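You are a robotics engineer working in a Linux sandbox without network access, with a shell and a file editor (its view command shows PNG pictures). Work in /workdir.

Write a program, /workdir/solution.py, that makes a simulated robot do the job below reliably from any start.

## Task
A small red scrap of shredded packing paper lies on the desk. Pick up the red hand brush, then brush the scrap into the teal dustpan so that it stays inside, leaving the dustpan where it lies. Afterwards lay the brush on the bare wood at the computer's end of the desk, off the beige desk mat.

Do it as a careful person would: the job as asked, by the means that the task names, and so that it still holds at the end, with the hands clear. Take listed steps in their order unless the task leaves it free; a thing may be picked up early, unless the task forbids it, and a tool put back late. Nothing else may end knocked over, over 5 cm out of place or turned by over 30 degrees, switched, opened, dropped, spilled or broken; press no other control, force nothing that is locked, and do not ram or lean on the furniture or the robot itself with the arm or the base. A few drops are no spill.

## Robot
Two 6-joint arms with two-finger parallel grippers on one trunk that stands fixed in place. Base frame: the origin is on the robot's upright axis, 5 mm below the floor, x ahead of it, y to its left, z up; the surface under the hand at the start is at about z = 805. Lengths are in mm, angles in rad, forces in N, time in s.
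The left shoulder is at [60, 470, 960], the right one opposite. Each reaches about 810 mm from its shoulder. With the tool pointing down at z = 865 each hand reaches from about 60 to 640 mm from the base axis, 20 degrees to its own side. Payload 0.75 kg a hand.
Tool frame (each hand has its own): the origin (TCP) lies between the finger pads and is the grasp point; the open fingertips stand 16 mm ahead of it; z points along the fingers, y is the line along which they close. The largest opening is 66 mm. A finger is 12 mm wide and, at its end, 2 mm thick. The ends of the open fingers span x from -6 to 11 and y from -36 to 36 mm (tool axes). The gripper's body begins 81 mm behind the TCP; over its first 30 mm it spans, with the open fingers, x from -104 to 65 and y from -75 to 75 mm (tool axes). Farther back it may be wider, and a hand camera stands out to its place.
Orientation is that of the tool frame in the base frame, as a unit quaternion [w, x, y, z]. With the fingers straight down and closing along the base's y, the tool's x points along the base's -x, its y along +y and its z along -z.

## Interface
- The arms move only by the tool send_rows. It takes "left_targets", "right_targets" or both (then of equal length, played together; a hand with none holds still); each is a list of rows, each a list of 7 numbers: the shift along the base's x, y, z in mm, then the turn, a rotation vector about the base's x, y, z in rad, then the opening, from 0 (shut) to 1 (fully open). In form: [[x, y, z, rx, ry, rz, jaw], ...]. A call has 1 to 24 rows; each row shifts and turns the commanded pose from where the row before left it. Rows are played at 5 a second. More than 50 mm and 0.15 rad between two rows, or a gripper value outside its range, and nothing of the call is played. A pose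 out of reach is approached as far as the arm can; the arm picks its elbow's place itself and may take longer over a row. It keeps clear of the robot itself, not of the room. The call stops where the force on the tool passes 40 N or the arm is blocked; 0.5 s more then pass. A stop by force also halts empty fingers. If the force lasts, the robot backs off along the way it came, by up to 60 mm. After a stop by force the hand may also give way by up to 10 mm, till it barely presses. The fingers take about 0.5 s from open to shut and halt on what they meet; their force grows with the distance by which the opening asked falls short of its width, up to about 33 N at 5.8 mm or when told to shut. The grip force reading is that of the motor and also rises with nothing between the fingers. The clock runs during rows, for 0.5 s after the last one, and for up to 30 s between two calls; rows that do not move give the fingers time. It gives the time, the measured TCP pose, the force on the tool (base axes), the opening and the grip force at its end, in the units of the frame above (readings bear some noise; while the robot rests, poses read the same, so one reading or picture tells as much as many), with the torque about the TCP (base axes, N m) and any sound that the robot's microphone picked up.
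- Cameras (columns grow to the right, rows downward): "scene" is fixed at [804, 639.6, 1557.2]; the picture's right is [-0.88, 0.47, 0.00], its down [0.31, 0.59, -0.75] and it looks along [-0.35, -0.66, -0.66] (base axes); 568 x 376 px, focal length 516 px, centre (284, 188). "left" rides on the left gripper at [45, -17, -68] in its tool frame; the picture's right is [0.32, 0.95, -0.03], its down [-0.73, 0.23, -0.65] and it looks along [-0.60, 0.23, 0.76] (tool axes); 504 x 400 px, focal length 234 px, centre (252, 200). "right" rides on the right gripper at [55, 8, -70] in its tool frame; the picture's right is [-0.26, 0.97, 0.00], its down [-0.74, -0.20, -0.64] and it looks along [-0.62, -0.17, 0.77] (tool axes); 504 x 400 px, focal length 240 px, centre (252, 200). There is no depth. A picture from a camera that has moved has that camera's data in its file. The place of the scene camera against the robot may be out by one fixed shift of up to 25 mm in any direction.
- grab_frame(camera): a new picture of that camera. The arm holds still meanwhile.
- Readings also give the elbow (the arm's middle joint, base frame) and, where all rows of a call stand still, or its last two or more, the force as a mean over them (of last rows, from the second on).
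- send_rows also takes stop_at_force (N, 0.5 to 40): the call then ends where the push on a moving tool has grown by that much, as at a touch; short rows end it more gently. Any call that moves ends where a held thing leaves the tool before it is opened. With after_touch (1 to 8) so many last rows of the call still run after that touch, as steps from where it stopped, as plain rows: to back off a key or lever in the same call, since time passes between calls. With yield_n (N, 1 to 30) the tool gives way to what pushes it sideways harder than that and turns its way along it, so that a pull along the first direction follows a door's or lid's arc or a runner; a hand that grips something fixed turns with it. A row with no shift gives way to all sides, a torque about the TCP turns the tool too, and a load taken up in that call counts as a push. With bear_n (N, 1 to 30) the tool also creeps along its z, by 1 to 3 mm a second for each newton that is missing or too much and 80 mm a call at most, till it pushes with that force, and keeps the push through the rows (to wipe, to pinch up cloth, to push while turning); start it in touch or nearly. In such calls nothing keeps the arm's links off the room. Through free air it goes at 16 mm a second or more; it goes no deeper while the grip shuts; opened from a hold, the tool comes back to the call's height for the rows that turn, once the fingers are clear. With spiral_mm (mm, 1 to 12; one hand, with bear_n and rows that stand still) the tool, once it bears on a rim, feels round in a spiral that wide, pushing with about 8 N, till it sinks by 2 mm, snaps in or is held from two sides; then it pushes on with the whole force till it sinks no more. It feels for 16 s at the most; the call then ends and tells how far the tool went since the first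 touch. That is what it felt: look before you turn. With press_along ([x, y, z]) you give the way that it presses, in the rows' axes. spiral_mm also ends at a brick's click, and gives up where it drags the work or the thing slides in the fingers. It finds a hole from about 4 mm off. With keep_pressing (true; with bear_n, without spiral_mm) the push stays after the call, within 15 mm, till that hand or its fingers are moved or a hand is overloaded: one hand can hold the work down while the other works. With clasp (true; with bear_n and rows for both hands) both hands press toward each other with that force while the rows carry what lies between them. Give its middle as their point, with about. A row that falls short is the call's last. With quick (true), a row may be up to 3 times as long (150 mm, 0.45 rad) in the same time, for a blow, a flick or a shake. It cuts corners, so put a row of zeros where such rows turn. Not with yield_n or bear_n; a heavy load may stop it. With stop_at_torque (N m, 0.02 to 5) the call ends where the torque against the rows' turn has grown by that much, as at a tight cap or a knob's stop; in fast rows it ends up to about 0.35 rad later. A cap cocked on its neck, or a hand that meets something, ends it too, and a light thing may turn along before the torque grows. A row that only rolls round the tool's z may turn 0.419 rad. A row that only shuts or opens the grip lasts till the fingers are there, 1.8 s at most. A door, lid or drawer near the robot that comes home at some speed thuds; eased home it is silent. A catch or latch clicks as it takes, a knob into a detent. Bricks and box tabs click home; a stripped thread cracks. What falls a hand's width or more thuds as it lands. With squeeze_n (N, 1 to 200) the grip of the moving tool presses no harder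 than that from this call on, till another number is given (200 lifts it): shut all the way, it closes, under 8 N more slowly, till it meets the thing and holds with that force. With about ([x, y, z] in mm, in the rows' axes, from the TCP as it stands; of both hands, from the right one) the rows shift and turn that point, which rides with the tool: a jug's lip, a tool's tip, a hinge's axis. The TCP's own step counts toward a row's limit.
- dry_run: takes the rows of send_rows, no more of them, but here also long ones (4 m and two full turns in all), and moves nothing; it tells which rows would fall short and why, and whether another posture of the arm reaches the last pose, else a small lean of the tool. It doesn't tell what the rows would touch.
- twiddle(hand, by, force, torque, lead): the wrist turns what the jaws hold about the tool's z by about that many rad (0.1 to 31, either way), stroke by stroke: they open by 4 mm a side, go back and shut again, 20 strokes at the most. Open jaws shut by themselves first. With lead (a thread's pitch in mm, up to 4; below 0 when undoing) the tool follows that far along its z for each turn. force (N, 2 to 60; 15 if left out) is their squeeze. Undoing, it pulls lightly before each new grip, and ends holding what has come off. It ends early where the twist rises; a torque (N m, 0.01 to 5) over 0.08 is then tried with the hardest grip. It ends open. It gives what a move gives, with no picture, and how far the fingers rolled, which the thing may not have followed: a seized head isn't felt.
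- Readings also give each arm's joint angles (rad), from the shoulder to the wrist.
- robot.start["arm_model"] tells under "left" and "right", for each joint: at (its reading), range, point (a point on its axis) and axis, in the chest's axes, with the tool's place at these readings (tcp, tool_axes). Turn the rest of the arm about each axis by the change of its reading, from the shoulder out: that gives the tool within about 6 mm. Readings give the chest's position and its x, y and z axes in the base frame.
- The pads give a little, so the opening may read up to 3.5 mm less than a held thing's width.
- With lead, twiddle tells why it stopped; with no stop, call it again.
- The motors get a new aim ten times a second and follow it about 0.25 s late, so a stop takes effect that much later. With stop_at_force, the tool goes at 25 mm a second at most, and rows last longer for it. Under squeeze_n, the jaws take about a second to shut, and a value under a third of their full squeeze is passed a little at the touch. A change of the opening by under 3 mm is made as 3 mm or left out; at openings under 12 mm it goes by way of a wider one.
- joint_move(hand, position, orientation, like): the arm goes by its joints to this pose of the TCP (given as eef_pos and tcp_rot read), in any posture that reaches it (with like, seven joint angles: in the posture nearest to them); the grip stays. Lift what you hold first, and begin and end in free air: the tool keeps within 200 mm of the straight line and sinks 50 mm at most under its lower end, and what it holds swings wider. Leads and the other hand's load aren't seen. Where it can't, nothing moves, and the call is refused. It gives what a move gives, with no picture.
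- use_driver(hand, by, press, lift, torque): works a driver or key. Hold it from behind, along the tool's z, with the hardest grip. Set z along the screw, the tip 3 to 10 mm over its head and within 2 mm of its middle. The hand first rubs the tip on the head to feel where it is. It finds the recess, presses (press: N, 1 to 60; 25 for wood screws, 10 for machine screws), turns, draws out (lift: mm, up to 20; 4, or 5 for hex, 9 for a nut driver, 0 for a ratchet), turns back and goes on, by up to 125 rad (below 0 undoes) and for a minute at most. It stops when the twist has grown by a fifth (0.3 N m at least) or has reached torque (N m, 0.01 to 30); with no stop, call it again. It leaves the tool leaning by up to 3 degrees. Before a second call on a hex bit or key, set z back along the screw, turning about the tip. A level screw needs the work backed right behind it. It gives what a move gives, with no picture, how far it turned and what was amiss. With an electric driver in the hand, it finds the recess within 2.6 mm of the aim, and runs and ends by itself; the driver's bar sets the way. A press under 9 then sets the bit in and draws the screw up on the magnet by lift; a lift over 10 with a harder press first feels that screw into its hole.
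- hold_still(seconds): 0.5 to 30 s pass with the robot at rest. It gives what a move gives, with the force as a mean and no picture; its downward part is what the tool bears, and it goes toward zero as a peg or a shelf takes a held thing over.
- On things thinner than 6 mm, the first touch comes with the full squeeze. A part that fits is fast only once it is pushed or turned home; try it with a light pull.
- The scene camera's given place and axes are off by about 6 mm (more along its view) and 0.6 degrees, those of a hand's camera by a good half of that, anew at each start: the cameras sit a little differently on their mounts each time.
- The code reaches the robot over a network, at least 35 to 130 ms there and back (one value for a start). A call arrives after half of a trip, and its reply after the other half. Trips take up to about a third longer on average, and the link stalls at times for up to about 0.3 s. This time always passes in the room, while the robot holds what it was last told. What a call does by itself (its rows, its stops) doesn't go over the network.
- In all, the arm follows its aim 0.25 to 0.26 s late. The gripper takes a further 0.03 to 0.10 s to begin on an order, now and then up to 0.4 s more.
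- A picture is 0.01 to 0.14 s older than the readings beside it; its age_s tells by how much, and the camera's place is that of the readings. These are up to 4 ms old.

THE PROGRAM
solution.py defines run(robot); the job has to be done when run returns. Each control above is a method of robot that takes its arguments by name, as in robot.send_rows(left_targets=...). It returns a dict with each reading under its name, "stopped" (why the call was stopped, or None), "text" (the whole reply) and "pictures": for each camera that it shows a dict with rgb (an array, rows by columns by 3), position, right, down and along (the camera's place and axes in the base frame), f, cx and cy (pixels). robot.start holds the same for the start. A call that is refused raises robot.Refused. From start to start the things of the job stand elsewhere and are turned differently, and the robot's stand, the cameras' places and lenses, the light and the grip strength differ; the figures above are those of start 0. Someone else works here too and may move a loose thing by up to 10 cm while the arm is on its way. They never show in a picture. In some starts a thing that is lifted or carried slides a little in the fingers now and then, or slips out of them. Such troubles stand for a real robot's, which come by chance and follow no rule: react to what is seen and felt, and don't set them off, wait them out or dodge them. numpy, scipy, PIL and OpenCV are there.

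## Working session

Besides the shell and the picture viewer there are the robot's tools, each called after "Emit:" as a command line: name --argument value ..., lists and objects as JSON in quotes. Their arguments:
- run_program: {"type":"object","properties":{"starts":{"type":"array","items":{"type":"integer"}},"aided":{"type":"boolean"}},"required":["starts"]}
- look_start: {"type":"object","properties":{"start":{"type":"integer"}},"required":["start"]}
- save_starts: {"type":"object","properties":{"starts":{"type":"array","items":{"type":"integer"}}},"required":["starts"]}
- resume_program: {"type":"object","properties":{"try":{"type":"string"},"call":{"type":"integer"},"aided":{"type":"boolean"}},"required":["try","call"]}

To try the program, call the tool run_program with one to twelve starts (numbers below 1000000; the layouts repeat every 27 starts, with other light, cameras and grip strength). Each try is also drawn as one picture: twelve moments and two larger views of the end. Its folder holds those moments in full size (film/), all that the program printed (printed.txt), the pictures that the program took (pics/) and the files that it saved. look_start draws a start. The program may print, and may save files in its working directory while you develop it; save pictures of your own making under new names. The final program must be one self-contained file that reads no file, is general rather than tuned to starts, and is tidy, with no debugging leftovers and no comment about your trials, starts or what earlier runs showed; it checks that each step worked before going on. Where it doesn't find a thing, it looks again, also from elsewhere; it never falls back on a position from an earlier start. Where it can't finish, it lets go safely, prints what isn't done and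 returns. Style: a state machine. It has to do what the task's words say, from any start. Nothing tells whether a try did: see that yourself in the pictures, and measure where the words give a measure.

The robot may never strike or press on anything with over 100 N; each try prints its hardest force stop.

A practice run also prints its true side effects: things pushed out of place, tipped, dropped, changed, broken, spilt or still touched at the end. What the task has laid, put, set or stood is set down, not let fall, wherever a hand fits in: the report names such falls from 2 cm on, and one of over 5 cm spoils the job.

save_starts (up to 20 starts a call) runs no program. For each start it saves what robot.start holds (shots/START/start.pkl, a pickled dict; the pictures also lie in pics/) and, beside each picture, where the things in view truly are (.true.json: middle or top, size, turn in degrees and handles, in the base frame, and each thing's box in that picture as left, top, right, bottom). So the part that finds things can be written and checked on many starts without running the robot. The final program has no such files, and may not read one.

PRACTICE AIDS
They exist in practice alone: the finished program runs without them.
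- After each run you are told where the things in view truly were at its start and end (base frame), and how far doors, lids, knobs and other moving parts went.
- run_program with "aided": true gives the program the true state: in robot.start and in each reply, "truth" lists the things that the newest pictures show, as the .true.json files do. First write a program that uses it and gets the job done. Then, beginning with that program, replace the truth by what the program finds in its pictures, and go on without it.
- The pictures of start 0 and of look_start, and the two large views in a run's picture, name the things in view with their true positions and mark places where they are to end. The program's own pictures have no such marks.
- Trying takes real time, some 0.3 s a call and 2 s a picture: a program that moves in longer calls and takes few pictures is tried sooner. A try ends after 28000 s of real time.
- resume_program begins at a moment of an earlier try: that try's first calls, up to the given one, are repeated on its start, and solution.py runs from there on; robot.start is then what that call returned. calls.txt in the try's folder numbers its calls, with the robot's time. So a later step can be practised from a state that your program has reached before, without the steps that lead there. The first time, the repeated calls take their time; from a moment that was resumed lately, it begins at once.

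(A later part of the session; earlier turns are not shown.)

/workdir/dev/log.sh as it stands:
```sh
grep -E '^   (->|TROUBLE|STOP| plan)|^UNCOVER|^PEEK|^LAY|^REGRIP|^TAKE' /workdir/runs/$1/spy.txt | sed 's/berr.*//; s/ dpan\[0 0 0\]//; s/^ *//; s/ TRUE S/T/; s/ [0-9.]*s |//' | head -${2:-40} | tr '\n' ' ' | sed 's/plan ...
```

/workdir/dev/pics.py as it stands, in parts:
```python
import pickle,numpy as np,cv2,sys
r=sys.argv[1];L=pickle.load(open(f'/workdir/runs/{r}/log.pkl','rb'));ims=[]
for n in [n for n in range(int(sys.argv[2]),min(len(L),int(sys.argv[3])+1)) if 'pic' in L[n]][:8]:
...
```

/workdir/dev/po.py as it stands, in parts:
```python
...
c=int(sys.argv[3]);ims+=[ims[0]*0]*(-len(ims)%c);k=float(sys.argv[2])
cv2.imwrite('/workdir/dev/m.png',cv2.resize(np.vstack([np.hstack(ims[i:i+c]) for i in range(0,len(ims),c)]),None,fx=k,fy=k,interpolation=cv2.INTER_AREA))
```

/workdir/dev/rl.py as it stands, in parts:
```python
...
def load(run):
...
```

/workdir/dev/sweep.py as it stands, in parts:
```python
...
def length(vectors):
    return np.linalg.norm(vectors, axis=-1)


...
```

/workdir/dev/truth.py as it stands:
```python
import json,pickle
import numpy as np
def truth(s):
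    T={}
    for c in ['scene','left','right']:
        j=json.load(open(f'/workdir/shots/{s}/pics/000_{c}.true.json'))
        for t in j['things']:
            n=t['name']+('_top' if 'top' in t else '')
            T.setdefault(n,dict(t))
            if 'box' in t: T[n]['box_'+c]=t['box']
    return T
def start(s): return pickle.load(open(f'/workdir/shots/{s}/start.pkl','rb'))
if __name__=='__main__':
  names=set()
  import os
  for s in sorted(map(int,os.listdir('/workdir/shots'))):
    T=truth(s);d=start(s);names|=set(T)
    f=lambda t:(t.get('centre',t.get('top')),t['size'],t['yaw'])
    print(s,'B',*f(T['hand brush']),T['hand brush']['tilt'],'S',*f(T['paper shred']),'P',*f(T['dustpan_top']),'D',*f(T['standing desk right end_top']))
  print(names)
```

```bash
cd /workdir
for s in 272 273 283 286 316 293 294 295; do echo == $s; sh dev/log.sh 052_start$s 50; done
```

```text
== 272
-> S[385 -85] T[376 -89 a37 t0]  TAKE_HANDLE @19 t26 -> S[378 -90] T[376 -89 a37 t0]  
 plan 13.1 phi100/100 h-65 p4 ->[255 -178] +4 -> S[243 -178] T[244 -178 a32 t0]  
 plan 9.7 phi0/0 h-4 p12 ->[-22 -160] +2 -> S[-25 -159] T[-22 -164 a90 t0]  PEEK @47 t112 -> S[-25 -159] T[-22 -164 a90 t0]  UNCOVER @53 t121 -> S[-24 -164] T[-22 -164 a90 t0]  
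 plan 7.9 phi-15/-15 h-64 p12 ->[-48 -45] +2 -> S[-53 -40] T[-51 -41 a88 t0]  
 plan 4.9 phi-88/-88 h-33 p14 ->[-15 24] +1 -> S[-24 -2] T[-22 -1 a86 t0]  
 plan 5.3 phi-8/-8 h-64 p12 ->[-32 24] +1 -> S[-32 32] T[-31 31 a61 t0]  
 plan 4.6 phi-100/-100 h-67 p2 ->[24 45] +1 -> S[382 180] T[-8 42 a104 t0]  
 plan 111.6 phi112/88 h-23 p14 ->[380 -92] +4 -> S[157 51] T[67 92 a45 t0] dpan[107 -148 38]  PEEK @109 t315 -> S[157 51] T[67 92 a45 t0] dpan[107 -148 38]  UNCOVER @109 t315 -> S[66 92] T[67 92 a45 t0] dpan[10
 plan 43.3 phi205/205 h-24 p22 ->[95 70] +0 -> S[57 70] T[68 92 a45 t0] dpan[114 -159 33]  PEEK @126 t351 -> S[57 70] T[68 92 a45 t0] dpan[114 -159 33]  UNCOVER @126 t351 -> S[65 92] T[67 93 a45 t0] dpan[121 -1
 plan 124.1 phi88/88 h-57 p17 ->[-75 92] +1 -> S[7 97] T[6 96 a132 t9] dpan[-178 -164 46]  
 plan 7.2 phi-88/-88 h-72 p14 ->[115 45] +0 -> S[102 18] T[101 20 a137 t0] dpan[-178 -163 46]  LAY_DOWN @154 t414 -> S[101 19] T[101 20 a137 t0] dpan[-178 -163 46]  

== 273
-> S[410 -66] T[410 -62 a177 t0]  TAKE_HANDLE @19 t22 -> S[410 -65] T[410 -62 a177 t0]  
 plan 40.6 phi100/100 h-67 p4 ->[255 -178] +4 -> S[254 -163] T[255 -161 a117 t0]  
 plan 41.0 phi0/0 h-4 p12 ->[-15 -160] +3 -> S[-15 -161] T[-15 -157 a88 t0]  PEEK @50 t97 -> S[-16 -161] T[-15 -157 a88 t0]  UNCOVER @54 t102 TROUBLE the scrap is not in sight T[-15 -157 a88 t0]  -> S[-16 -161]
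 plan 33.0 phi-66/-66 h-29 p17 ->[-15 -8] +1 -> S[-45 -29] T[-38 -166 a91 t0] dpan[-31 -17 -1]  PEEK @108 t205 -> S[-45 -30] T[-38 -166 a91 t0] dpan[-31 -17 -1]  UNCOVER @115 t215 -> S[-41 -166] T[-38 -166 a91 
 plan 16.5 phi-66/-66 h-35 p14 ->[-22 8] +1 -> S[-22 8] T[-33 -146 a91 t0] dpan[-31 -17 -1]  PEEK @132 t265 -> S[-22 8] T[-33 -146 a91 t0] dpan[-31 -17 -1]  UNCOVER @139 t275 -> S[-35 -147] T[-33 -146 a91 t0] d
 plan 16.8 phi-66/-66 h-37 p17 ->[-15 8] +1 -> S[-31 -140] T[-29 -138 a92 t0] dpan[-31 -17 -1]  
 plan 18.0 phi-66/-66 h-35 p17 ->[-15 8] +1 -> S[-31 -123] T[-31 -120 a90 t0] dpan[-35 -21 1]  
 plan 13.6 phi-8/-8 h-56 p12 ->[-48 -92] +2 -> S[-47 -90] T[-47 -89 a42 t0] dpan[-35 -21 1]  
 plan 13.6 phi-66/-66 h-44 p14 ->[-22 -8] +3 -> S[-11 -24] T[-12 -24 a0 t0] dpan[-35 -21 1]  
 plan 7.2 phi-8/-8 h-66 p12 ->[-22 8] +1 

== 283
-> S[380 -143] T[381 -144 a124 t0]  TAKE_HANDLE @19 t22 -> S[381 -144] T[381 -144 a124 t0]  
 plan 23.8 phi88/88 h-88 p4 ->[180 -178] +3 -> S[171 -176] T[169 -173 a103 t0]  
 plan 21.4 phi0/0 h-14 p12 ->[-15 -160] +3 -> S[-18 -157] T[-17 -157 a92 t0]  
 plan 20.3 phi-15/-15 h-65 p12 ->[-48 -70] +2 -> S[-52 -75] T[-53 -75 a34 t0]  
 plan 21.9 phi-66/-66 h-53 p10 ->[-22 8] +1 -> S[-53 -35] T[-53 -35 a42 t0]  
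 plan 26.1 phi-66/-66 h-43 p14 ->[-48 -8] +2 -> S[-54 -14] T[-54 -14 a14 t0]  
 plan 24.7 phi-66/-66 h-64 p10 ->[-32 24] +3 -> S[-64 9] T[-64 9 a44 t0]  
 plan 61.6 phi-100/-100 h-53 p6 ->[-15 45] +3 TROUBLE a pose is out of the left arm's reach T[-64 9 a44 t0]  -> S[-64 9] T[-64 9 a44 t0]  -> S[-64 10] T[-64 9 a44 t0]  
 plan 61.4 phi-112/-88 h-56 p2 ->[95 70] +0 TROUBLE a pose is out of the left arm's reach T[-64 9 a44 t0]  -> S[-64 10] T[-64 9 a44 t0]  -> S[-64 10] T[-64 9 a44 t0]  
 plan 61.9 phi-112/-88 h-56 p2 ->[95 70] +0 TROUBLE a pose is out of the left arm's reach T[-64 9 a44 t0]  -> S[-64 10] T[-64 9 a44 t0]  -> S[-64 10] T[-64 9 a44 t0]  
 plan 62.3 phi-100/-100 h-53 p6 ->[-15 45] +4 TROUBLE left hand out of reach, approached as far as the arm can T[-60 5 a52 t0] dpan[10 0 -3]  -> S[-64 10] T[-60 5 a52 t0] dpan[10 0 -3]  -> S[-54 4] T[-60 5 a52 
 plan 79.3 phi-112/-88 h-58 p6 ->[95 70] +0 TROUBLE a pose is out of the left arm's reach T[-60 5 a52 t0] dpan[10 0 -3]  -> S[-60 8] T[-60 5 a52 t0] dpan[10 0 -3]  -> S[-60 8] T[-60 5 a52 t0] dpan[10 0 -3]  
 plan 80.5 phi-112/-88 h-58 p6 ->[95 70] +0 TROUBLE a pose is out of the left arm's reach T[-60 5 a52 t0] dpan[10 0 -3]  -> S[-60 8] T[-60 5 a52 t0] dpan[10 0 -3]  -> S[-60 8] T[-60 5 a52 t0] dpan[10 0 -3]  
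 plan 81.0 phi-112/-88 h-58 p6 ->[95 70] +0 TROUBLE a pose is out of the left arm's reach T[-60 5 a52 t0] dpan[10 0 -3]  LAY_DOWN @103 t346 TROUBLE a pose is out of the left arm's reach T[-60 5 a52 t0] dpan[10 

== 286
-> S[345 -241] T[346 -239 a57 t0]  TAKE_HANDLE @19 t23 -> S[345 -242] T[346 -239 a57 t0]  
 plan 16.2 phi15/15 h-49 p12 ->[255 -178] +4 -> S[264 -180] T[262 -178 a40 t0]  
 plan 14.0 phi8/8 h-14 p12 ->[-22 -146] +3 -> S[-24 -144] T[-21 -144 a75 t0]  
 plan 11.2 phi-15/-15 h-70 p12 ->[-32 -24] +2 -> S[-34 -24] T[-34 -26 a19 t0]  
 plan 7.8 phi-77/-77 h-42 p14 ->[-15 8] +1 -> S[-13 3] T[-12 3 a4 t0]  
 plan 4.4 phi-100/-100 h-70 p4 ->[115 24] +0 -> S[95 24] T[92 25 a163 t0]  LAY_DOWN @77 t157 -> S[93 25] T[92 25 a163 t0]  

== 316
-> S[345 -47] T[347 -47 a139 t0]  TAKE_HANDLE @19 t23 -> S[346 -47] T[347 -47 a139 t0]  
 plan 16.6 phi77/77 h-64 p6 ->[255 -70] +4 -> S[267 -68] T[267 -68 a141 t0]  
 plan 13.2 phi88/88 h-6 p10 ->[255 -160] +4 -> S[262 -148] T[267 -68 a141 t0]  
 plan 11.2 phi77/77 h-71 p2 ->[24 -178] +3 -> S[-1 -186] T[267 -68 a141 t0]  
 plan 7.8 phi0/0 h-53 p12 ->[-32 -146] +2 -> S[-31 -147] T[267 -68 a141 t0]  
 plan 6.1 phi-15/-15 h-76 p12 ->[-32 8] +1 -> S[-36 7] T[267 -68 a141 t0]  
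 plan 3.3 phi-100/-100 h-75 p4 ->[115 24] +0 -> S[124 30] T[267 -68 a141 t0]  LAY_DOWN @90 t197 -> S[125 31] T[123 30 a26 t0] dpan[-1 1 0]  

== 293
-> S[412 -102] T[413 -102 a96 t0]  TAKE_HANDLE @16 t21 -> S[412 -103] T[413 -102 a96 t0]  
 plan 29.1 phi88/88 h-83 p4 ->[255 -178] +4 -> S[241 -179] T[243 -177 a119 t0]  
 plan 27.9 phi0/0 h-25 p12 ->[-15 -160] +3 -> S[-20 -165] T[-17 -165 a105 t0]  
 plan 30.9 phi-66/-66 h-40 p17 ->[-32 -24] +2 -> S[-18 -157] T[-15 -156 a102 t0]  
 plan 25.3 phi-66/-66 h-43 p17 ->[-22 -8] +1 -> S[-17 -147] T[-12 -147 a101 t0]  
 plan 25.6 phi-66/-66 h-45 p17 ->[-15 8] +1 -> S[-14 -137] T[-12 -137 a101 t0] dpan[-1 0 0]  
 plan 30.0 phi-22/-22 h-66 p12 ->[-32 -92] +3 -> S[-32 -92] T[4 -188 a108 t0] dpan[-1 0 0]  PEEK @96 t283 -> S[-33 -92] T[4 -188 a108 t0] dpan[-1 0 0]  UNCOVER @103 t297 -> S[3 -190] T[4 -188 a108 t0] dpan[-1 0
 plan 31.9 phi-66/-66 h-22 p2 ->[-15 -146] +2 -> S[-15 -115] T[-14 -117 a85 t0] dpan[-1 -1 0]  
 plan 23.9 phi-66/-66 h-45 p17 ->[-15 8] +1 -> S[-10 -83] T[-9 -84 a76 t0] dpan[-1 -1 0]  
 plan 21.7 phi15/15 h-15 p12 ->[-32 -92] +2 -> S[-31 -90] T[-29 -91 a97 t0] dpan[-1 -1 0]  
 plan 19.2 phi-66/-66 h-54 p14 ->[-15 8] +1 -> S[-5 5] T[-4 3 a94 t0] dpan[-1 -1 0]  
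 plan 11.7 phi-112/-88 h-70 p4 ->[115 45] +0 TROUBLE left hand out of reach, approached as far as the arm can T[-4 3 a94 t0] dpan[-1 -1 0]  -> S[-5 5] T[-4 3 a94 t0] dpan[-1 -1 0]  -> S[-5 4] T[-4 3 a94 t0] dpa
 plan 13.4 phi-112/-88 h-70 p4 ->[115 45] +0 

== 294
-> S[305 -140] T[306 -140 a60 t0]  TAKE_HANDLE @16 t21 -> S[307 -140] T[306 -140 a60 t0]  
 plan 10.6 phi88/88 h-53 p4 ->[255 -178] +3 -> S[247 -185] T[247 -184 a68 t0]  
 plan 9.4 phi0/0 h-6 p12 ->[-22 -160] +2 -> S[-21 -163] T[-25 -165 a84 t0]  PEEK @44 t88 -> S[-21 -163] T[-25 -165 a84 t0]  UNCOVER @51 t102 -> S[-27 -165] T[-25 -165 a84 t0]  
 plan 6.7 phi-15/-15 h-69 p12 ->[-48 8] +1 -> S[-48 18] T[-46 17 a83 t0]  
 plan 3.3 phi-100/-100 h-63 p2 ->[115 70] +0 -> S[34 76] T[39 75 a105 t99]  
 plan 2.6 phi-112/-88 h-73 p6 ->[115 70] +0 -> S[49 81] T[50 78 a90 t0]  
 plan 3.0 phi-112/-112 h-78 p10 ->[115 70] +0 -> S[121 77] T[122 76 a74 t0]  LAY_DOWN @95 t203 -> S[121 77] T[122 76 a74 t0]  

== 295
-> S[398 -4] T[398 -4 a179 t0]  TAKE_HANDLE @21 t28 -> S[398 -4] T[398 -4 a179 t0]  
 plan 79.0 phi100/100 h-39 p6 ->[300 -178] +3 -> S[304 -164] T[304 -164 a0 t0]  
 plan 79.1 phi0/0 h0 p12 ->[24 -160] +2 -> S[14 -159] T[304 -164 a0 t0]  
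 plan 72.1 phi-22/-22 h-70 p18 ->[24 24] +1 -> S[-24 -129] T[14 -158 a178 t0]  
 plan 75.5 phi-66/-66 h-70 p2 ->[115 70] +0 -> S[-30 -111] T[-24 -112 a49 t0] dpan[-19 -37 -12]  
 plan 68.5 phi-77/-77 h-67 p4 ->[115 45] +0 -> S[21 -54] T[-54 -78 a39 t0] dpan[-27 -43 -10]  PEEK @91 t181 -> S[21 -54] T[-54 -78 a39 t0] dpan[-27 -43 -10]  UNCOVER @91 t181 -> S[-56 -80] T[-54 -78 a39 t0] dpa
 plan 59.8 phi-77/-77 h-65 p2 ->[24 8] +1 -> S[-68 -66] T[-65 -64 a39 t0] dpan[-27 -43 -10]  
 plan 58.2 phi-100/-100 h-60 p6 ->[95 24] +0 TROUBLE a pose is out of the left arm's reach T[-65 -64 a39 t0] dpan[-27 -43 -10]  -> S[-68 -66] T[-65 -64 a39 t0] dpan[-27 -43 -10]  -> S[-67 -65] T[-65 -64 a39 t0]
 plan 58.5 phi-100/-100 h-60 p6 ->[95 24] +0 TROUBLE a pose is out of the left arm's reach T[-65 -64 a39 t0] dpan[-27 -43 -10]  -> S[-67 -65] T[-65 -64 a39 t0] dpan[-27 -43 -10]  -> S[-68 -66] T[-65 -64 a39 t0]
 plan 61.4 phi-100/-100 h-60 p6 ->[95 24] +0 TROUBLE a pose is out of the left arm's reach T[-65 -64 a39 t0] dpan[-27 -43 -10]  -> S[-68 -66] T[-65 -64 a39 t0] dpan[-27 -43 -10]  -> S[-67 -66] T[-65 -64 a39 t0]
 plan 64.0 phi-112/-88 h-52 p14 ->[-22 -45] +3 TROUBLE a pose is out of the left arm's reach T[-65 -64 a39 t0] dpan[-27 -43 -10]  -> S[-67 -66] T[-65 -64 a39 t0] dpan[-27 -43 -10]  -> S[-68 -66] T[-65 -64 a39 t
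 plan 62.7 phi-100/-100 h-60 p6 ->[95 24] +0 TROUBLE a pose is out of the left arm's reach T[-66 -64 a39 t0] dpan[-28 -43 -10]  -> S[-68 -66] T[-66 -64 a39 t0] dpan[-28 -43 -10]  -> S[-67 -66] T[-66 -64 a39 t0]
 plan 64.5 phi-77/-77 h-64 p10 ->[-15 -8] +1 TROUBLE left hand out of reach, approached as far as the arm can T[-66 -64 a39 t0] dpan[-28 -43 -10]  -> S[-67 -66] T[-66 -64 a39 t0] dpan[-28 -43 -10]  -> S[-68 -66
 plan 64.6 phi-112/-112 h-53 p4 ->[95 8] +0 TROUBLE a pose is out of the left arm's reach T[-66 -64 a39 t0] dpan[-28 -43 -10]  -> S[-68 -66] T[-66 -64 a39 t0] dpan[-28 -43 -10]  -> S[-67 -67] T[-66 -64 a39 t0] 
 plan 67.7 phi-100/-100 h-55 p2 ->[95 45] +0 TROUBLE left hand out of reach, approached as far as the arm can T[-66 -64 a39 t0] dpan[-28 -43 -10]  LAY_DOWN @143 t343 
```

```bash
cd /workdir; grep -n -A14 'plan 21.9' runs/052_start283/spy.txt | cut -c1-140; grep -A9 -E 'plan 4.6' runs/052_start272/spy.txt | cut -c1-140;  grep -A9 -E 'plan 33.0' runs/052_start273/spy.txt | cut -c1-140
```

```text
45:    plan 21.9 10.5s | phi-66/-66 h-53 p10 ->[-22 8] +1
46-SWEEP @59 t148
47-    pic 60 r bp b(155 0.99 2.7) p(114 0.96 0.8) sc[-51 -74 L18 c0.34 d408]
48-    pic 63 r bp b(147 0.95 1.1) p(89 0.52 0.8)
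49-WITHDRAW @63 t151
50-FIND_SCRAP @64 t154
51-    pic 65 r bp b(189 0.99 1.4) p(100 0.92 0.9) sc[-53 -35 L22 c0.72 d395]
52-   -> S[-53 -35]  TRUE S[-53 -35 a42 t0] dpan[0 0 0] berr[0 -1 z0 y0.7] grip[-257 -1 59 -1 2] w21.6
53-APPROACH @65 t154
54-    plan 26.1 19.3s | phi-66/-66 h-43 p14 ->[-48 -8] +2
55-SWEEP @66 t176
56-    pic 67 r bp b(188 0.99 1.2) p(101 0.82 0.5) sc[-52 -34 L18 c0.53 d394]
57-    pic 70 r bp b(200 0.97 4.2) p(89 0.64 0.3)
58-WITHDRAW @70 t179
59-FIND_SCRAP @71 t181
    plan 4.6 20.3s | phi-100/-100 h-67 p2 ->[24 45] +1
SWEEP @84 t245
    pic 85 r bp b(119 0.99 1.1) p(126 0.86 1.9) found-p(125 0.85 1.8) sc[-32 31 L23 c0.49 d431]
    pic 88 r bp b(88 0.99 3.0) p(120 0.83 1.2)
    pic 90 r bp b(86 0.97 3.2) p(118 0.77 1.2) found-p(112 0.85 1.4)
WITHDRAW @90 t251
    pic 92 r bp b(75 0.93 1.9) p(263 0.80 2.2) sc[381 181 L19 c0.26 d426]
FIND_SCRAP @92 t256
    pic 94 r bp b(76 0.93 2.1) p(201 0.96 3.1)
    pic 96 r bp b(64 0.97 0.9) p(275 0.80 1.6) sc[382 180 L18 c0.25 d424]
    plan 33.0 5.5s | phi-66/-66 h-29 p17 ->[-15 -8] +1
SWEEP @98 t190
    pic 99 r bp b(133 1.00 2.2) p(158 1.00 0.4)
    pic 103 r b b(95 0.90 3.6) p(0 0.00 0.3)
WITHDRAW @103 t199
FIND_SCRAP @104 t201
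    pic 105 r b b(143 0.95 1.1) p(0 0.00 1.8)
    pic 107 r bp b(55 1.00 1.0) p(63 0.41 10.9) found-p(184 0.99 0.6)
    pic 108 l bp b(84 0.68 1.4) p(55 0.52 1.2)
   -> S[-45 -29]  TRUE S[-38 -166 a91 t0] dpan[-31 -17 -1] berr[-1 1 z1 y-0.5] grip[-263 0 62 0 2] w21.8
```

```bash
cd /workdir; cat > dev/pc.py <<'E'
"montage by call number: pc.py scale cols run:n,n,n run:n ..."
import numpy as np,cv2,sys,glob,os
ims=[]
for a in sys.argv[3:]:
    r,ns=a.split(':')
    for n in ns.split(','):
        f=glob.glob(f'/workdir/runs/{r}/pics/{int(n):03d}_*.png')[0]
        im=cv2.resize(cv2.imread(f),(504,400));cv2.putText(im,r.split('start')[1]+':'+n,(2,18),0,.7,(0,255,255),2);ims.append(im)
c=int(sys.argv[2]);ims+=[ims[0]*0]*(-len(ims)%c);k=float(sys.argv[1])
cv2.imwrite('/workdir/dev/m.png',cv2.resize(np.vstack([np.hstack(ims[i:i+c]) for i in range(0,len(ims),c)]),None,fx=k,fy=k,interpolation=cv2.INTER_AREA))
E
python dev/pc.py .85 4 052_start283:60,63,65,70 052_start272:85,88,90,92 052_start273:99,103,107,108
```

```text
Traceback (most recent call last):
  File "/workdir/dev/pc.py", line 7, in <module>
    f=glob.glob(f'/workdir/runs/{r}/pics/{int(n):03d}_*.png')[0]
      ~~~~~~~~~~~~~~~~~~~~~~~~~~~~~~~~~~~~~~~~~~~~~~~~~~~~~~~^^^
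IndexError: list index out of range
```

View /workdir/dev/m.png

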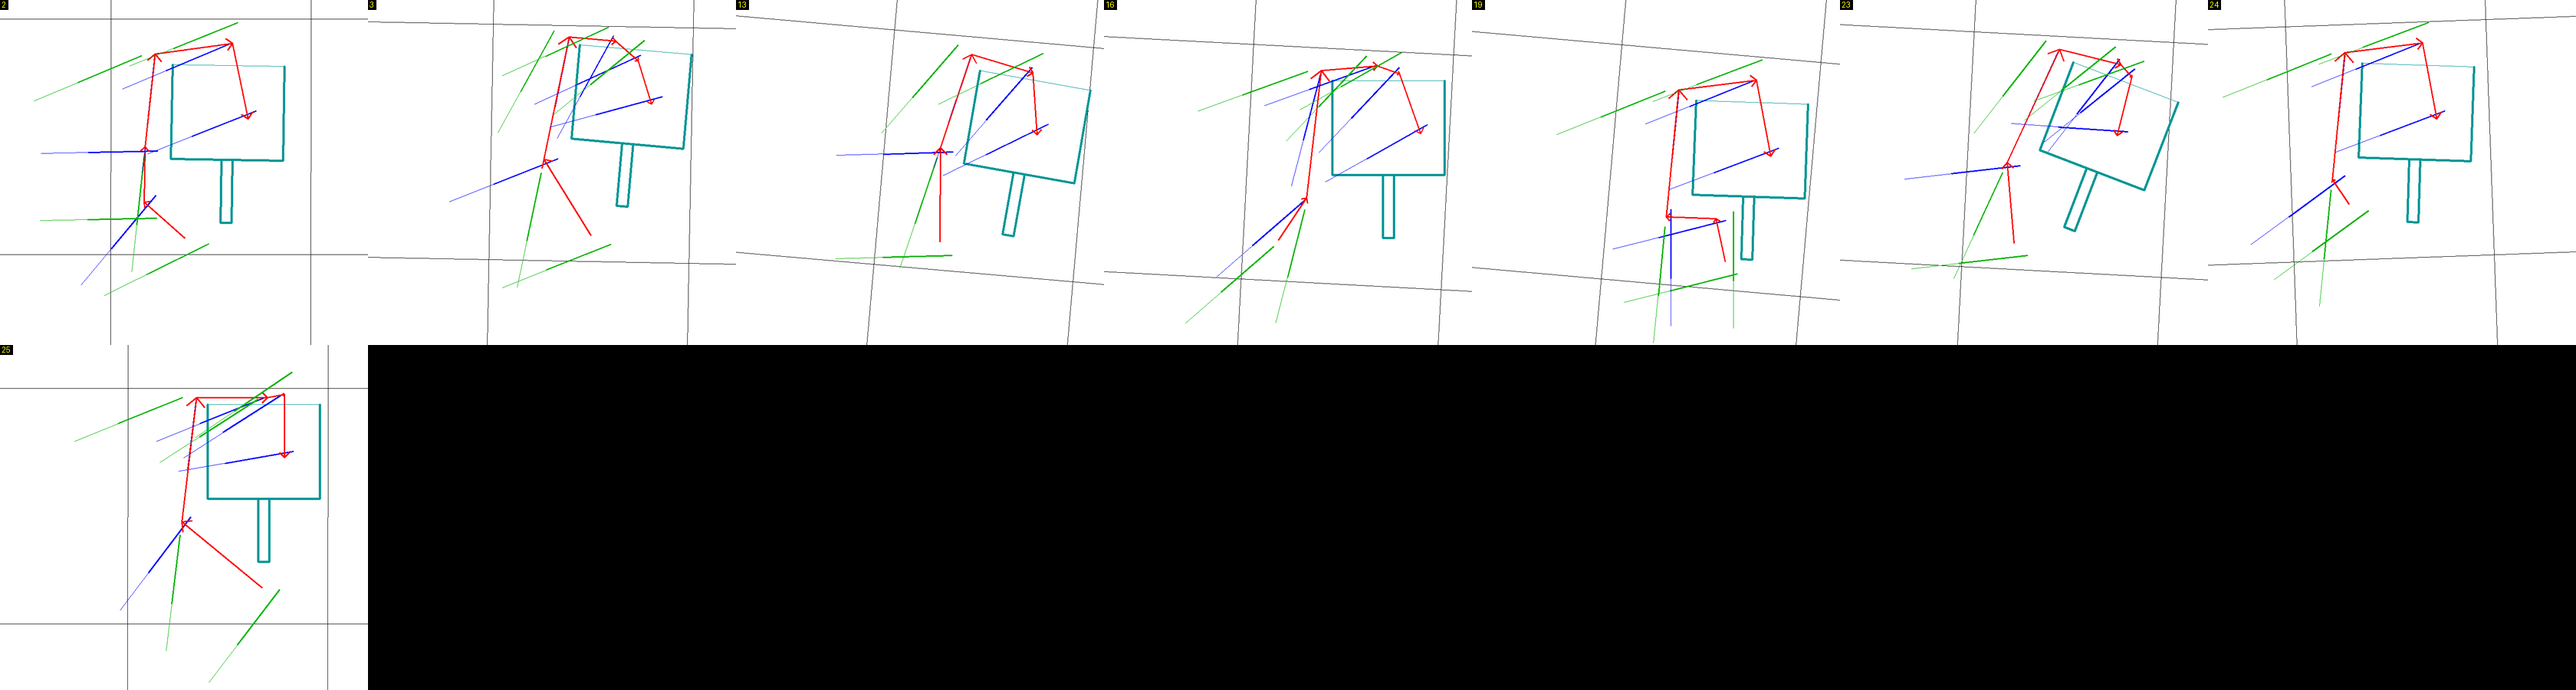

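```bash
cd /workdir; cat > dev/pc.py <<'E'
"montage by spy call number: pc.py scale cols run:n,n,n run:n ..."
import numpy as np,cv2,sys,pickle
ims=[]
for a in sys.argv[3:]:
    r,ns=a.split(':');L=pickle.load(open(f'/workdir/runs/{r}/log.pkl','rb'))
    for n in ns.split(','):
        im=cv2.resize(np.asarray(L[int(n)]['pic']['rgb'],np.uint8)[...,::-1],(504,400));cv2.putText(im,r.split('start')[1]+':'+n,(2,18),0,.7,(0,255,255),2);ims.append(im)
c=int(sys.argv[2]);ims+=[ims[0]*0]*(-len(ims)%c);k=float(sys.argv[1])
cv2.imwrite('/workdir/dev/m.png',cv2.resize(np.vstack([np.hstack(ims[i:i+c]) for i in range(0,len(ims),c)]),None,fx=k,fy=k,interpolation=cv2.INTER_AREA))
E
python dev/pc.py .85 4 052_start283:60,63,65,70 052_start272:85,88,90,92 052_start273:99,103,107,108 && echo ok
```

```text
ok
```

View /workdir/dev/m.png

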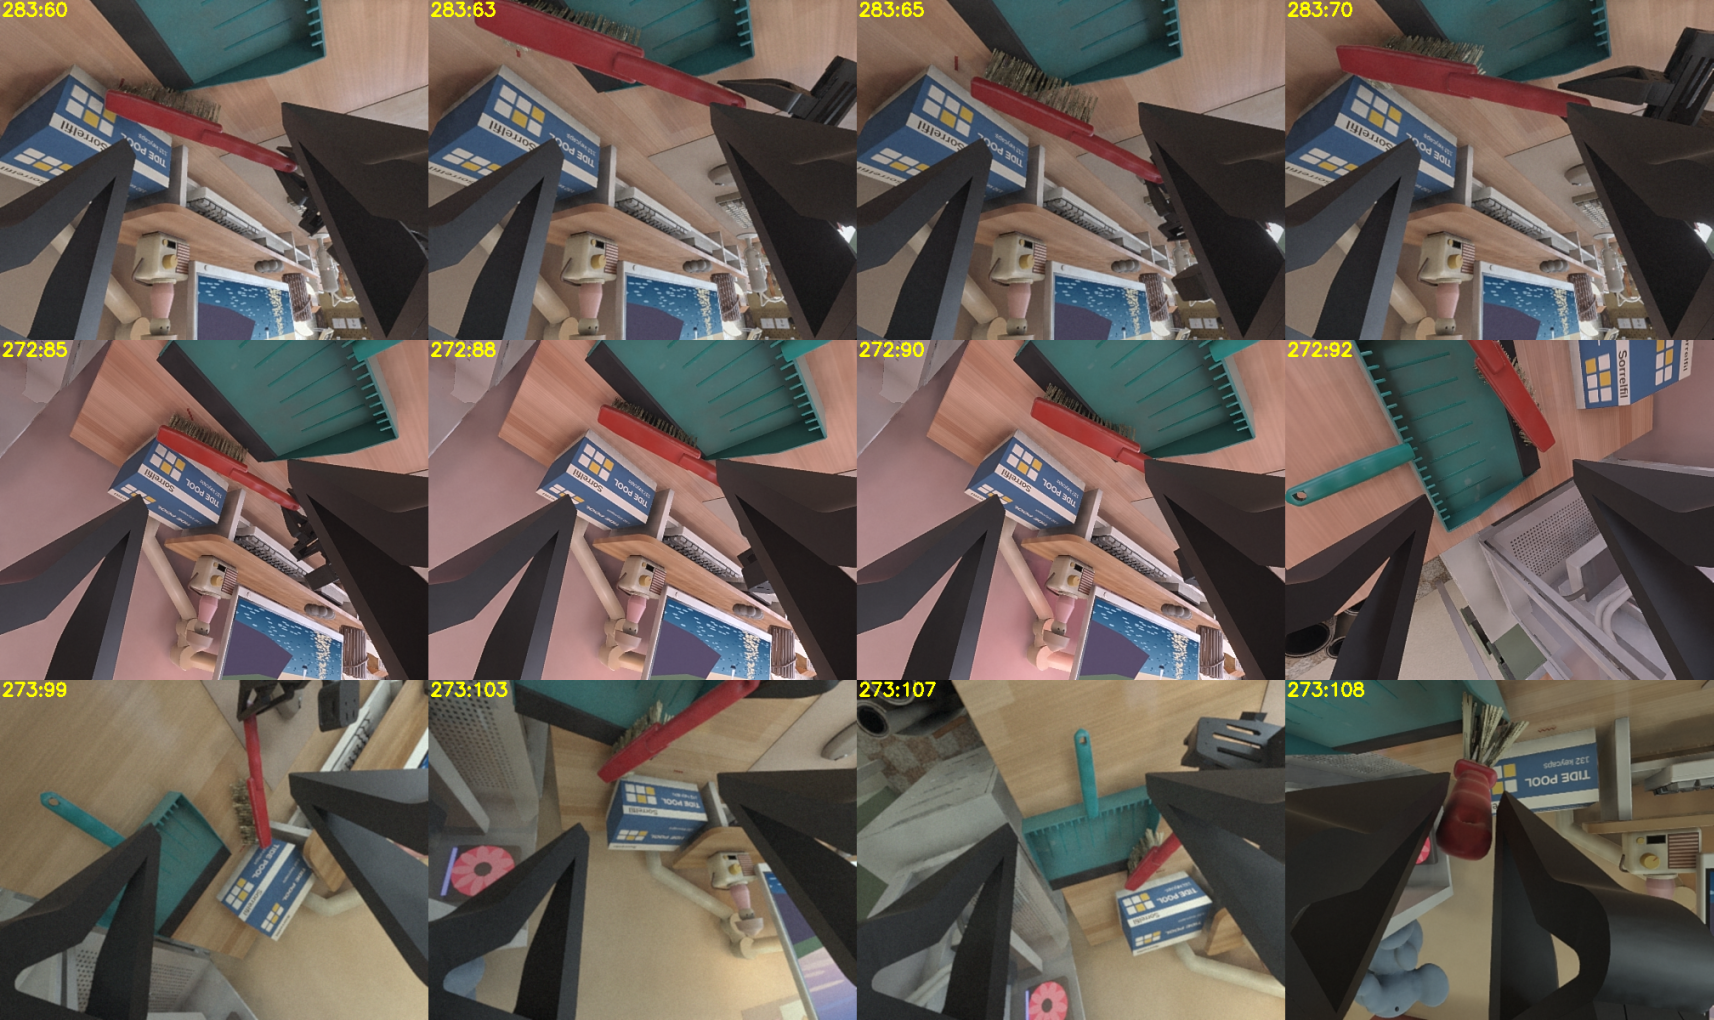

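```bash
cd /workdir
for s in 272 273 294; do grep -A22 -m1 'phi0/0' runs/052_start$s/spy.txt | grep -E 'pic|PEEK|UNC' | sed 's/ [bp](.*) sc/ sc/; s/ b(.*//' | tr -s ' ' | tr '\n' ';'; echo; done
```

```text
 pic 38 r bp sc[245 -181 L23 c0.65 d395]; pic 42 r bp; pic 44 r bp; pic 46 r bp; pic 47 l p;PEEK @47 t112; pic 49 r bp; pic 51 r bp; pic 53 r bp;UNCOVER @53 t121; pic 57 r bp sc[-24 -164 L23 c0.45 d473]; pic 59 r bp sc[-23 -164 L23 c0.43 d473]; pic 63 r bp;
 pic 39 r bp; pic 43 r b; pic 45 r b sc[-16 -156 L20 c0.20 d455]; pic 47 r bp; pic 49 r bp; pic 50 l bp;PEEK @50 t97; pic 52 r bp; pic 54 r bp;UNCOVER @54 t102; pic 58 r bp; pic 60 r bp; pic 62 r bp; pic 64 r bp; pic 66 r bp; pic 68 r bp; pic 70 r bp;
 pic 35 r bp sc[251 -185 L23 c0.45 d379]; pic 39 r bp; pic 41 r bp; pic 43 r bp; pic 44 l bp;PEEK @44 t88; pic 47 r bp; pic 49 r bp; pic 51 r bp;UNCOVER @51 t102; pic 57 r bp; pic 59 r bp sc[-27 -165 L23 c0.34 d485]; pic 64 r bp sc[-25 -164 L23 c0.21 d459];
```

```bash
cd /workdir; python dev/pc.py .85 4 052_start272:44,46,47,49 052_start273:45,47,58,60 052_start294:41,43,44,57 && echo ok
```

```text
ok
```

View /workdir/dev/m.png

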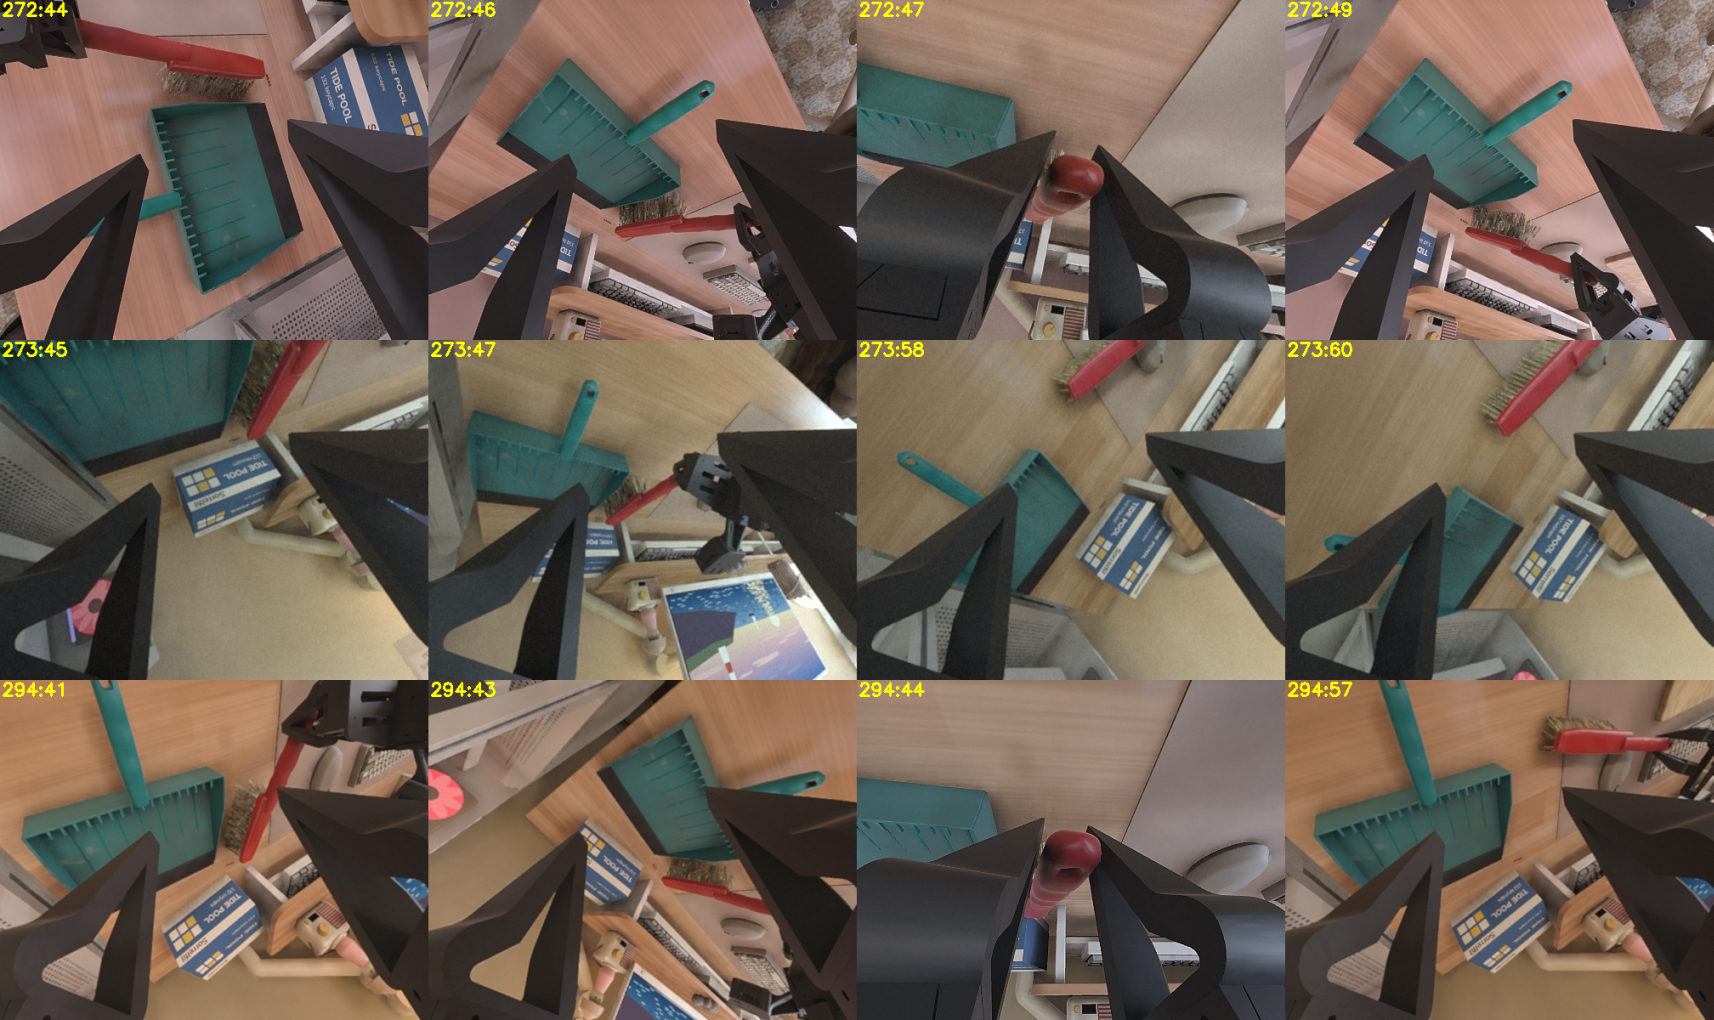

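```bash
cd /workdir/dev; python - <<'E'
from truth import truth
import pickle
for s in (3,30,25):
    T=truth(s);print(s,T.get('keycap box'))
for r in ('052_start273','052_start295'):
    last=None
    for n,d in enumerate(pickle.load(open(f'../runs/{r}/log.pkl','rb'))):
        for t in d.get('truth') or []:
            if t['name']=='keycap box':
                k=[round(x) for x in t['centre'][:2]]+[round(t['yaw'])]
                if k!=last: print(r,n,k,t['size']);last=k
E
cat again.py e18.py
```

```text
3 None
30 None
25 None
052_start273 5 [875, -78, -93] [200.0, 170.0, 108.0]
052_start273 101 [876, -79, -94] [200.0, 170.0, 108.0]
052_start273 102 [878, -79, -94] [200.0, 170.0, 108.0]
052_start273 124 [879, -79, -94] [200.0, 170.0, 108.0]
052_start273 125 [879, -80, -94] [200.0, 170.0, 108.0]
052_start295 67 [837, -91, -84] [200.0, 170.0, 108.0]
052_start295 68 [838, -92, -84] [200.0, 170.0, 108.0]
052_start295 75 [847, -93, -81] [200.0, 170.0, 108.0]
052_start295 78 [848, -92, -81] [200.0, 170.0, 108.0]
052_start295 98 [849, -92, -80] [200.0, 170.0, 108.0]
052_start295 103 [850, -92, -80] [200.0, 170.0, 108.0]
"rebuild a Job from the log of a run, at the moment that a resumed robot starts from"
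import pickle,numpy as np
def rebuild(G,robot,run):
    globals().update({k:v for k,v in G.items() if not k.startswith('__') and k!='run'})
    L=pickle.load(open(f'/workdir/runs/{run}/log.pkl','rb'));now=robot.start
    class F: start=L[0]
    job=Job(F);w=job.world;A=job.left;closed=False
    for v in job.views: w.learn(v)
    for n,d in enumerate(L[1:],1):
        name,k=d['call']
        if 'pic' in d:
            job.views.append(View(d['cam'],d['pic'],job.arms));w.learn(job.views[-1])
            if w.mat: job.scrap=job.sighting(job.views[-1:]) or job.scrap
            if abs(d.get('t',-9)-now['t'])<.051: break
            continue
        for h,a in job.arms.items():
            a.read(d)
            for row in k.get(h+'_targets',[]): a.command=advance(a.command,np.array(row[:6]));a.jaw=row[6]
            if d['stopped'] and h+'_targets' in k: a.command=a.measured
        if A.jaw==0 and not w.mat: w.map_desk(job.views)
        if not w.held and 15<A.width<26:
            t=(np.linalg.inv(w.pose('brush'))@w.tool('left',A.joints))[:3,3];w.reset('grip',[t[0],0,t[2],0,0]);w.held=True
        if closed and A.jaw==1:
            if w.held: P=w.pose('brush');w.held=False;w.reset('brush',[*P[:2,3],bearing(P[:,0]),0])
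            w.loosen('brush',[30,30,5,1])
        closed=A.jaw==0
        if abs(d['t']-now['t'])<.051: break
    else: raise SystemError('no such moment')
    for a in job.arms.values():
        a.robot=robot;a.aim=a.joints;e=a.inverse(a.command,a.joints)[0]-a.joints;a.trend=np.clip(e/a.PLAY,-1,1);a.bias=.5*(e-a.trend*a.PLAY)
    job.robot=robot;job.log=L[:n+1]
    return job
from rl import *
import again,sweep,time,signal,traceback
L=pickle.load(open('/workdir/runs/039_start46/log.pkl','rb'));r=Rb();r.start=[d for d in L[1:101] if 'pic' not in d][-1]
t=time.time();j=again.rebuild(vars(sweep),r,'039_start46');print('rebuild',time.time()-t,len(j.views));p=j.planner;w=j.world
def T(n,f):
    t=time.time();o=f();print(n,round(time.time()-t,2));return o
def h(*a): raise TimeoutError
signal.signal(signal.SIGALRM,h)
a=p.aside(j.stance(),j.suspects(),j.tool('right')[:3,3])
for pitch in(3,0,-1,-3):
  for g in (np.r_[a[:3],8,0],np.r_[w.from_pan([30,80]),-80,4,22]):
    signal.alarm(20)
    try: T(f'p{pitch}',lambda:p.transfer(np.r_[w.from_pan([60,90]),-75,pitch,0],g,j.scrap))
    except TimeoutError: print('HANG',pitch,[l for l in traceback.format_exc().split('\n') if 'transfer' in l][-1])
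```

```bash
cd /workdir/dev; cat > e25.py <<'E'
import pickle,sys,glob
from sweep import *
np.set_printoptions(precision=2,suppress=True,linewidth=200)
for f in sorted(sum((glob.glob(f'../runs/{a}*/log.pkl') for a in sys.argv[1:]),[])):
    L=pickle.load(open(f,'rb'));mx=0;q=[]
    for n,d in enumerate(L):
        if 'left_joint angles' not in d: continue
        mx=max(mx,length(d['left_contact_force']));q.append([d['left_joint angles'][3],d['left_joint angles'][5],d['right_joint angles'][3],d['right_joint angles'][5]])
        for k in d:
            if 'out of reach' in k:
                h=k.split()[0];print(f[8:20],n,k[:5],d[k],np.array(d[h+'_joint angles']),np.round(d['left_eef_pos']),np.round(d['right_eef_pos']),len(d['call'][1][h+'_targets']))
    print(f[8:20],'maxF',round(mx),'min elbow/wrist L,R',np.min(q,0))
E
python e25.py 052
```

```text
052_start272 maxF 28 min elbow/wrist L,R [0.88 0.51 1.04 0.59]
052_start273 maxF 25 min elbow/wrist L,R [0.83 0.4  1.06 0.67]
052_start283 86 left  row 7 (row 7: joint 4 at its end (1 is at the shoulder); short by 11.0 mm and 0.035 rad) [ 0.85  1.07  0.    0.89 -2.5   0.    2.08] [556. -98. 860.] [ 534. -252. 1033.] 8
052_start283 96 left  row 19 (row 19: joint 4 at its end (1 is at the shoulder); short by 7.0 mm and 0.07 rad) [ 0.59  0.66  0.    1.21 -3.06 -0.61  2.31] [588. 107. 916.] [ 626. -244. 1016.] 24
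052_start283 maxF 30 min elbow/wrist L,R [ 0.81 -1.07  1.06  0.9 ]
052_start286 maxF 31 min elbow/wrist L,R [0.89 0.38 1.1  0.93]
052_start293 152 left  row 14 (row 14: the arm can't take that pose from this posture; short by 7.0 mm and 0.035 rad) [ 0.81  0.92  0.    1.07 -0.28  0.1  -0.16] [563. -50. 876.] [ 467. -191. 1040.] 17
052_start293 maxF 31 min elbow/wrist L,R [0.9  0.1  1.05 0.78]
052_start294 maxF 30 min elbow/wrist L,R [0.85 0.48 1.01 0.72]
052_start295 134 left  row 8 (row 8: the arm can't take that pose from this posture; short by 9.0 mm and 0.052 rad) [ 0.88  0.87  0.    1.08 -0.45  0.04  0.03] [525. -90. 913.] [ 428. -228. 1072.] 16
052_start295 143 left  row 4 (row 4: the arm can't take that pose from this posture; short by 15.0 mm and 0.105 rad) [ 0.87  0.89  0.    1.   -0.7   0.05  0.31] [542. -94. 938.] [ 470. -214. 1019.] 15
052_start295 maxF 34 min elbow/wrist L,R [0.85 0.04 1.06 0.7 ]
052_start316 maxF 28 min elbow/wrist L,R [0.91 0.36 1.09 0.95]
```

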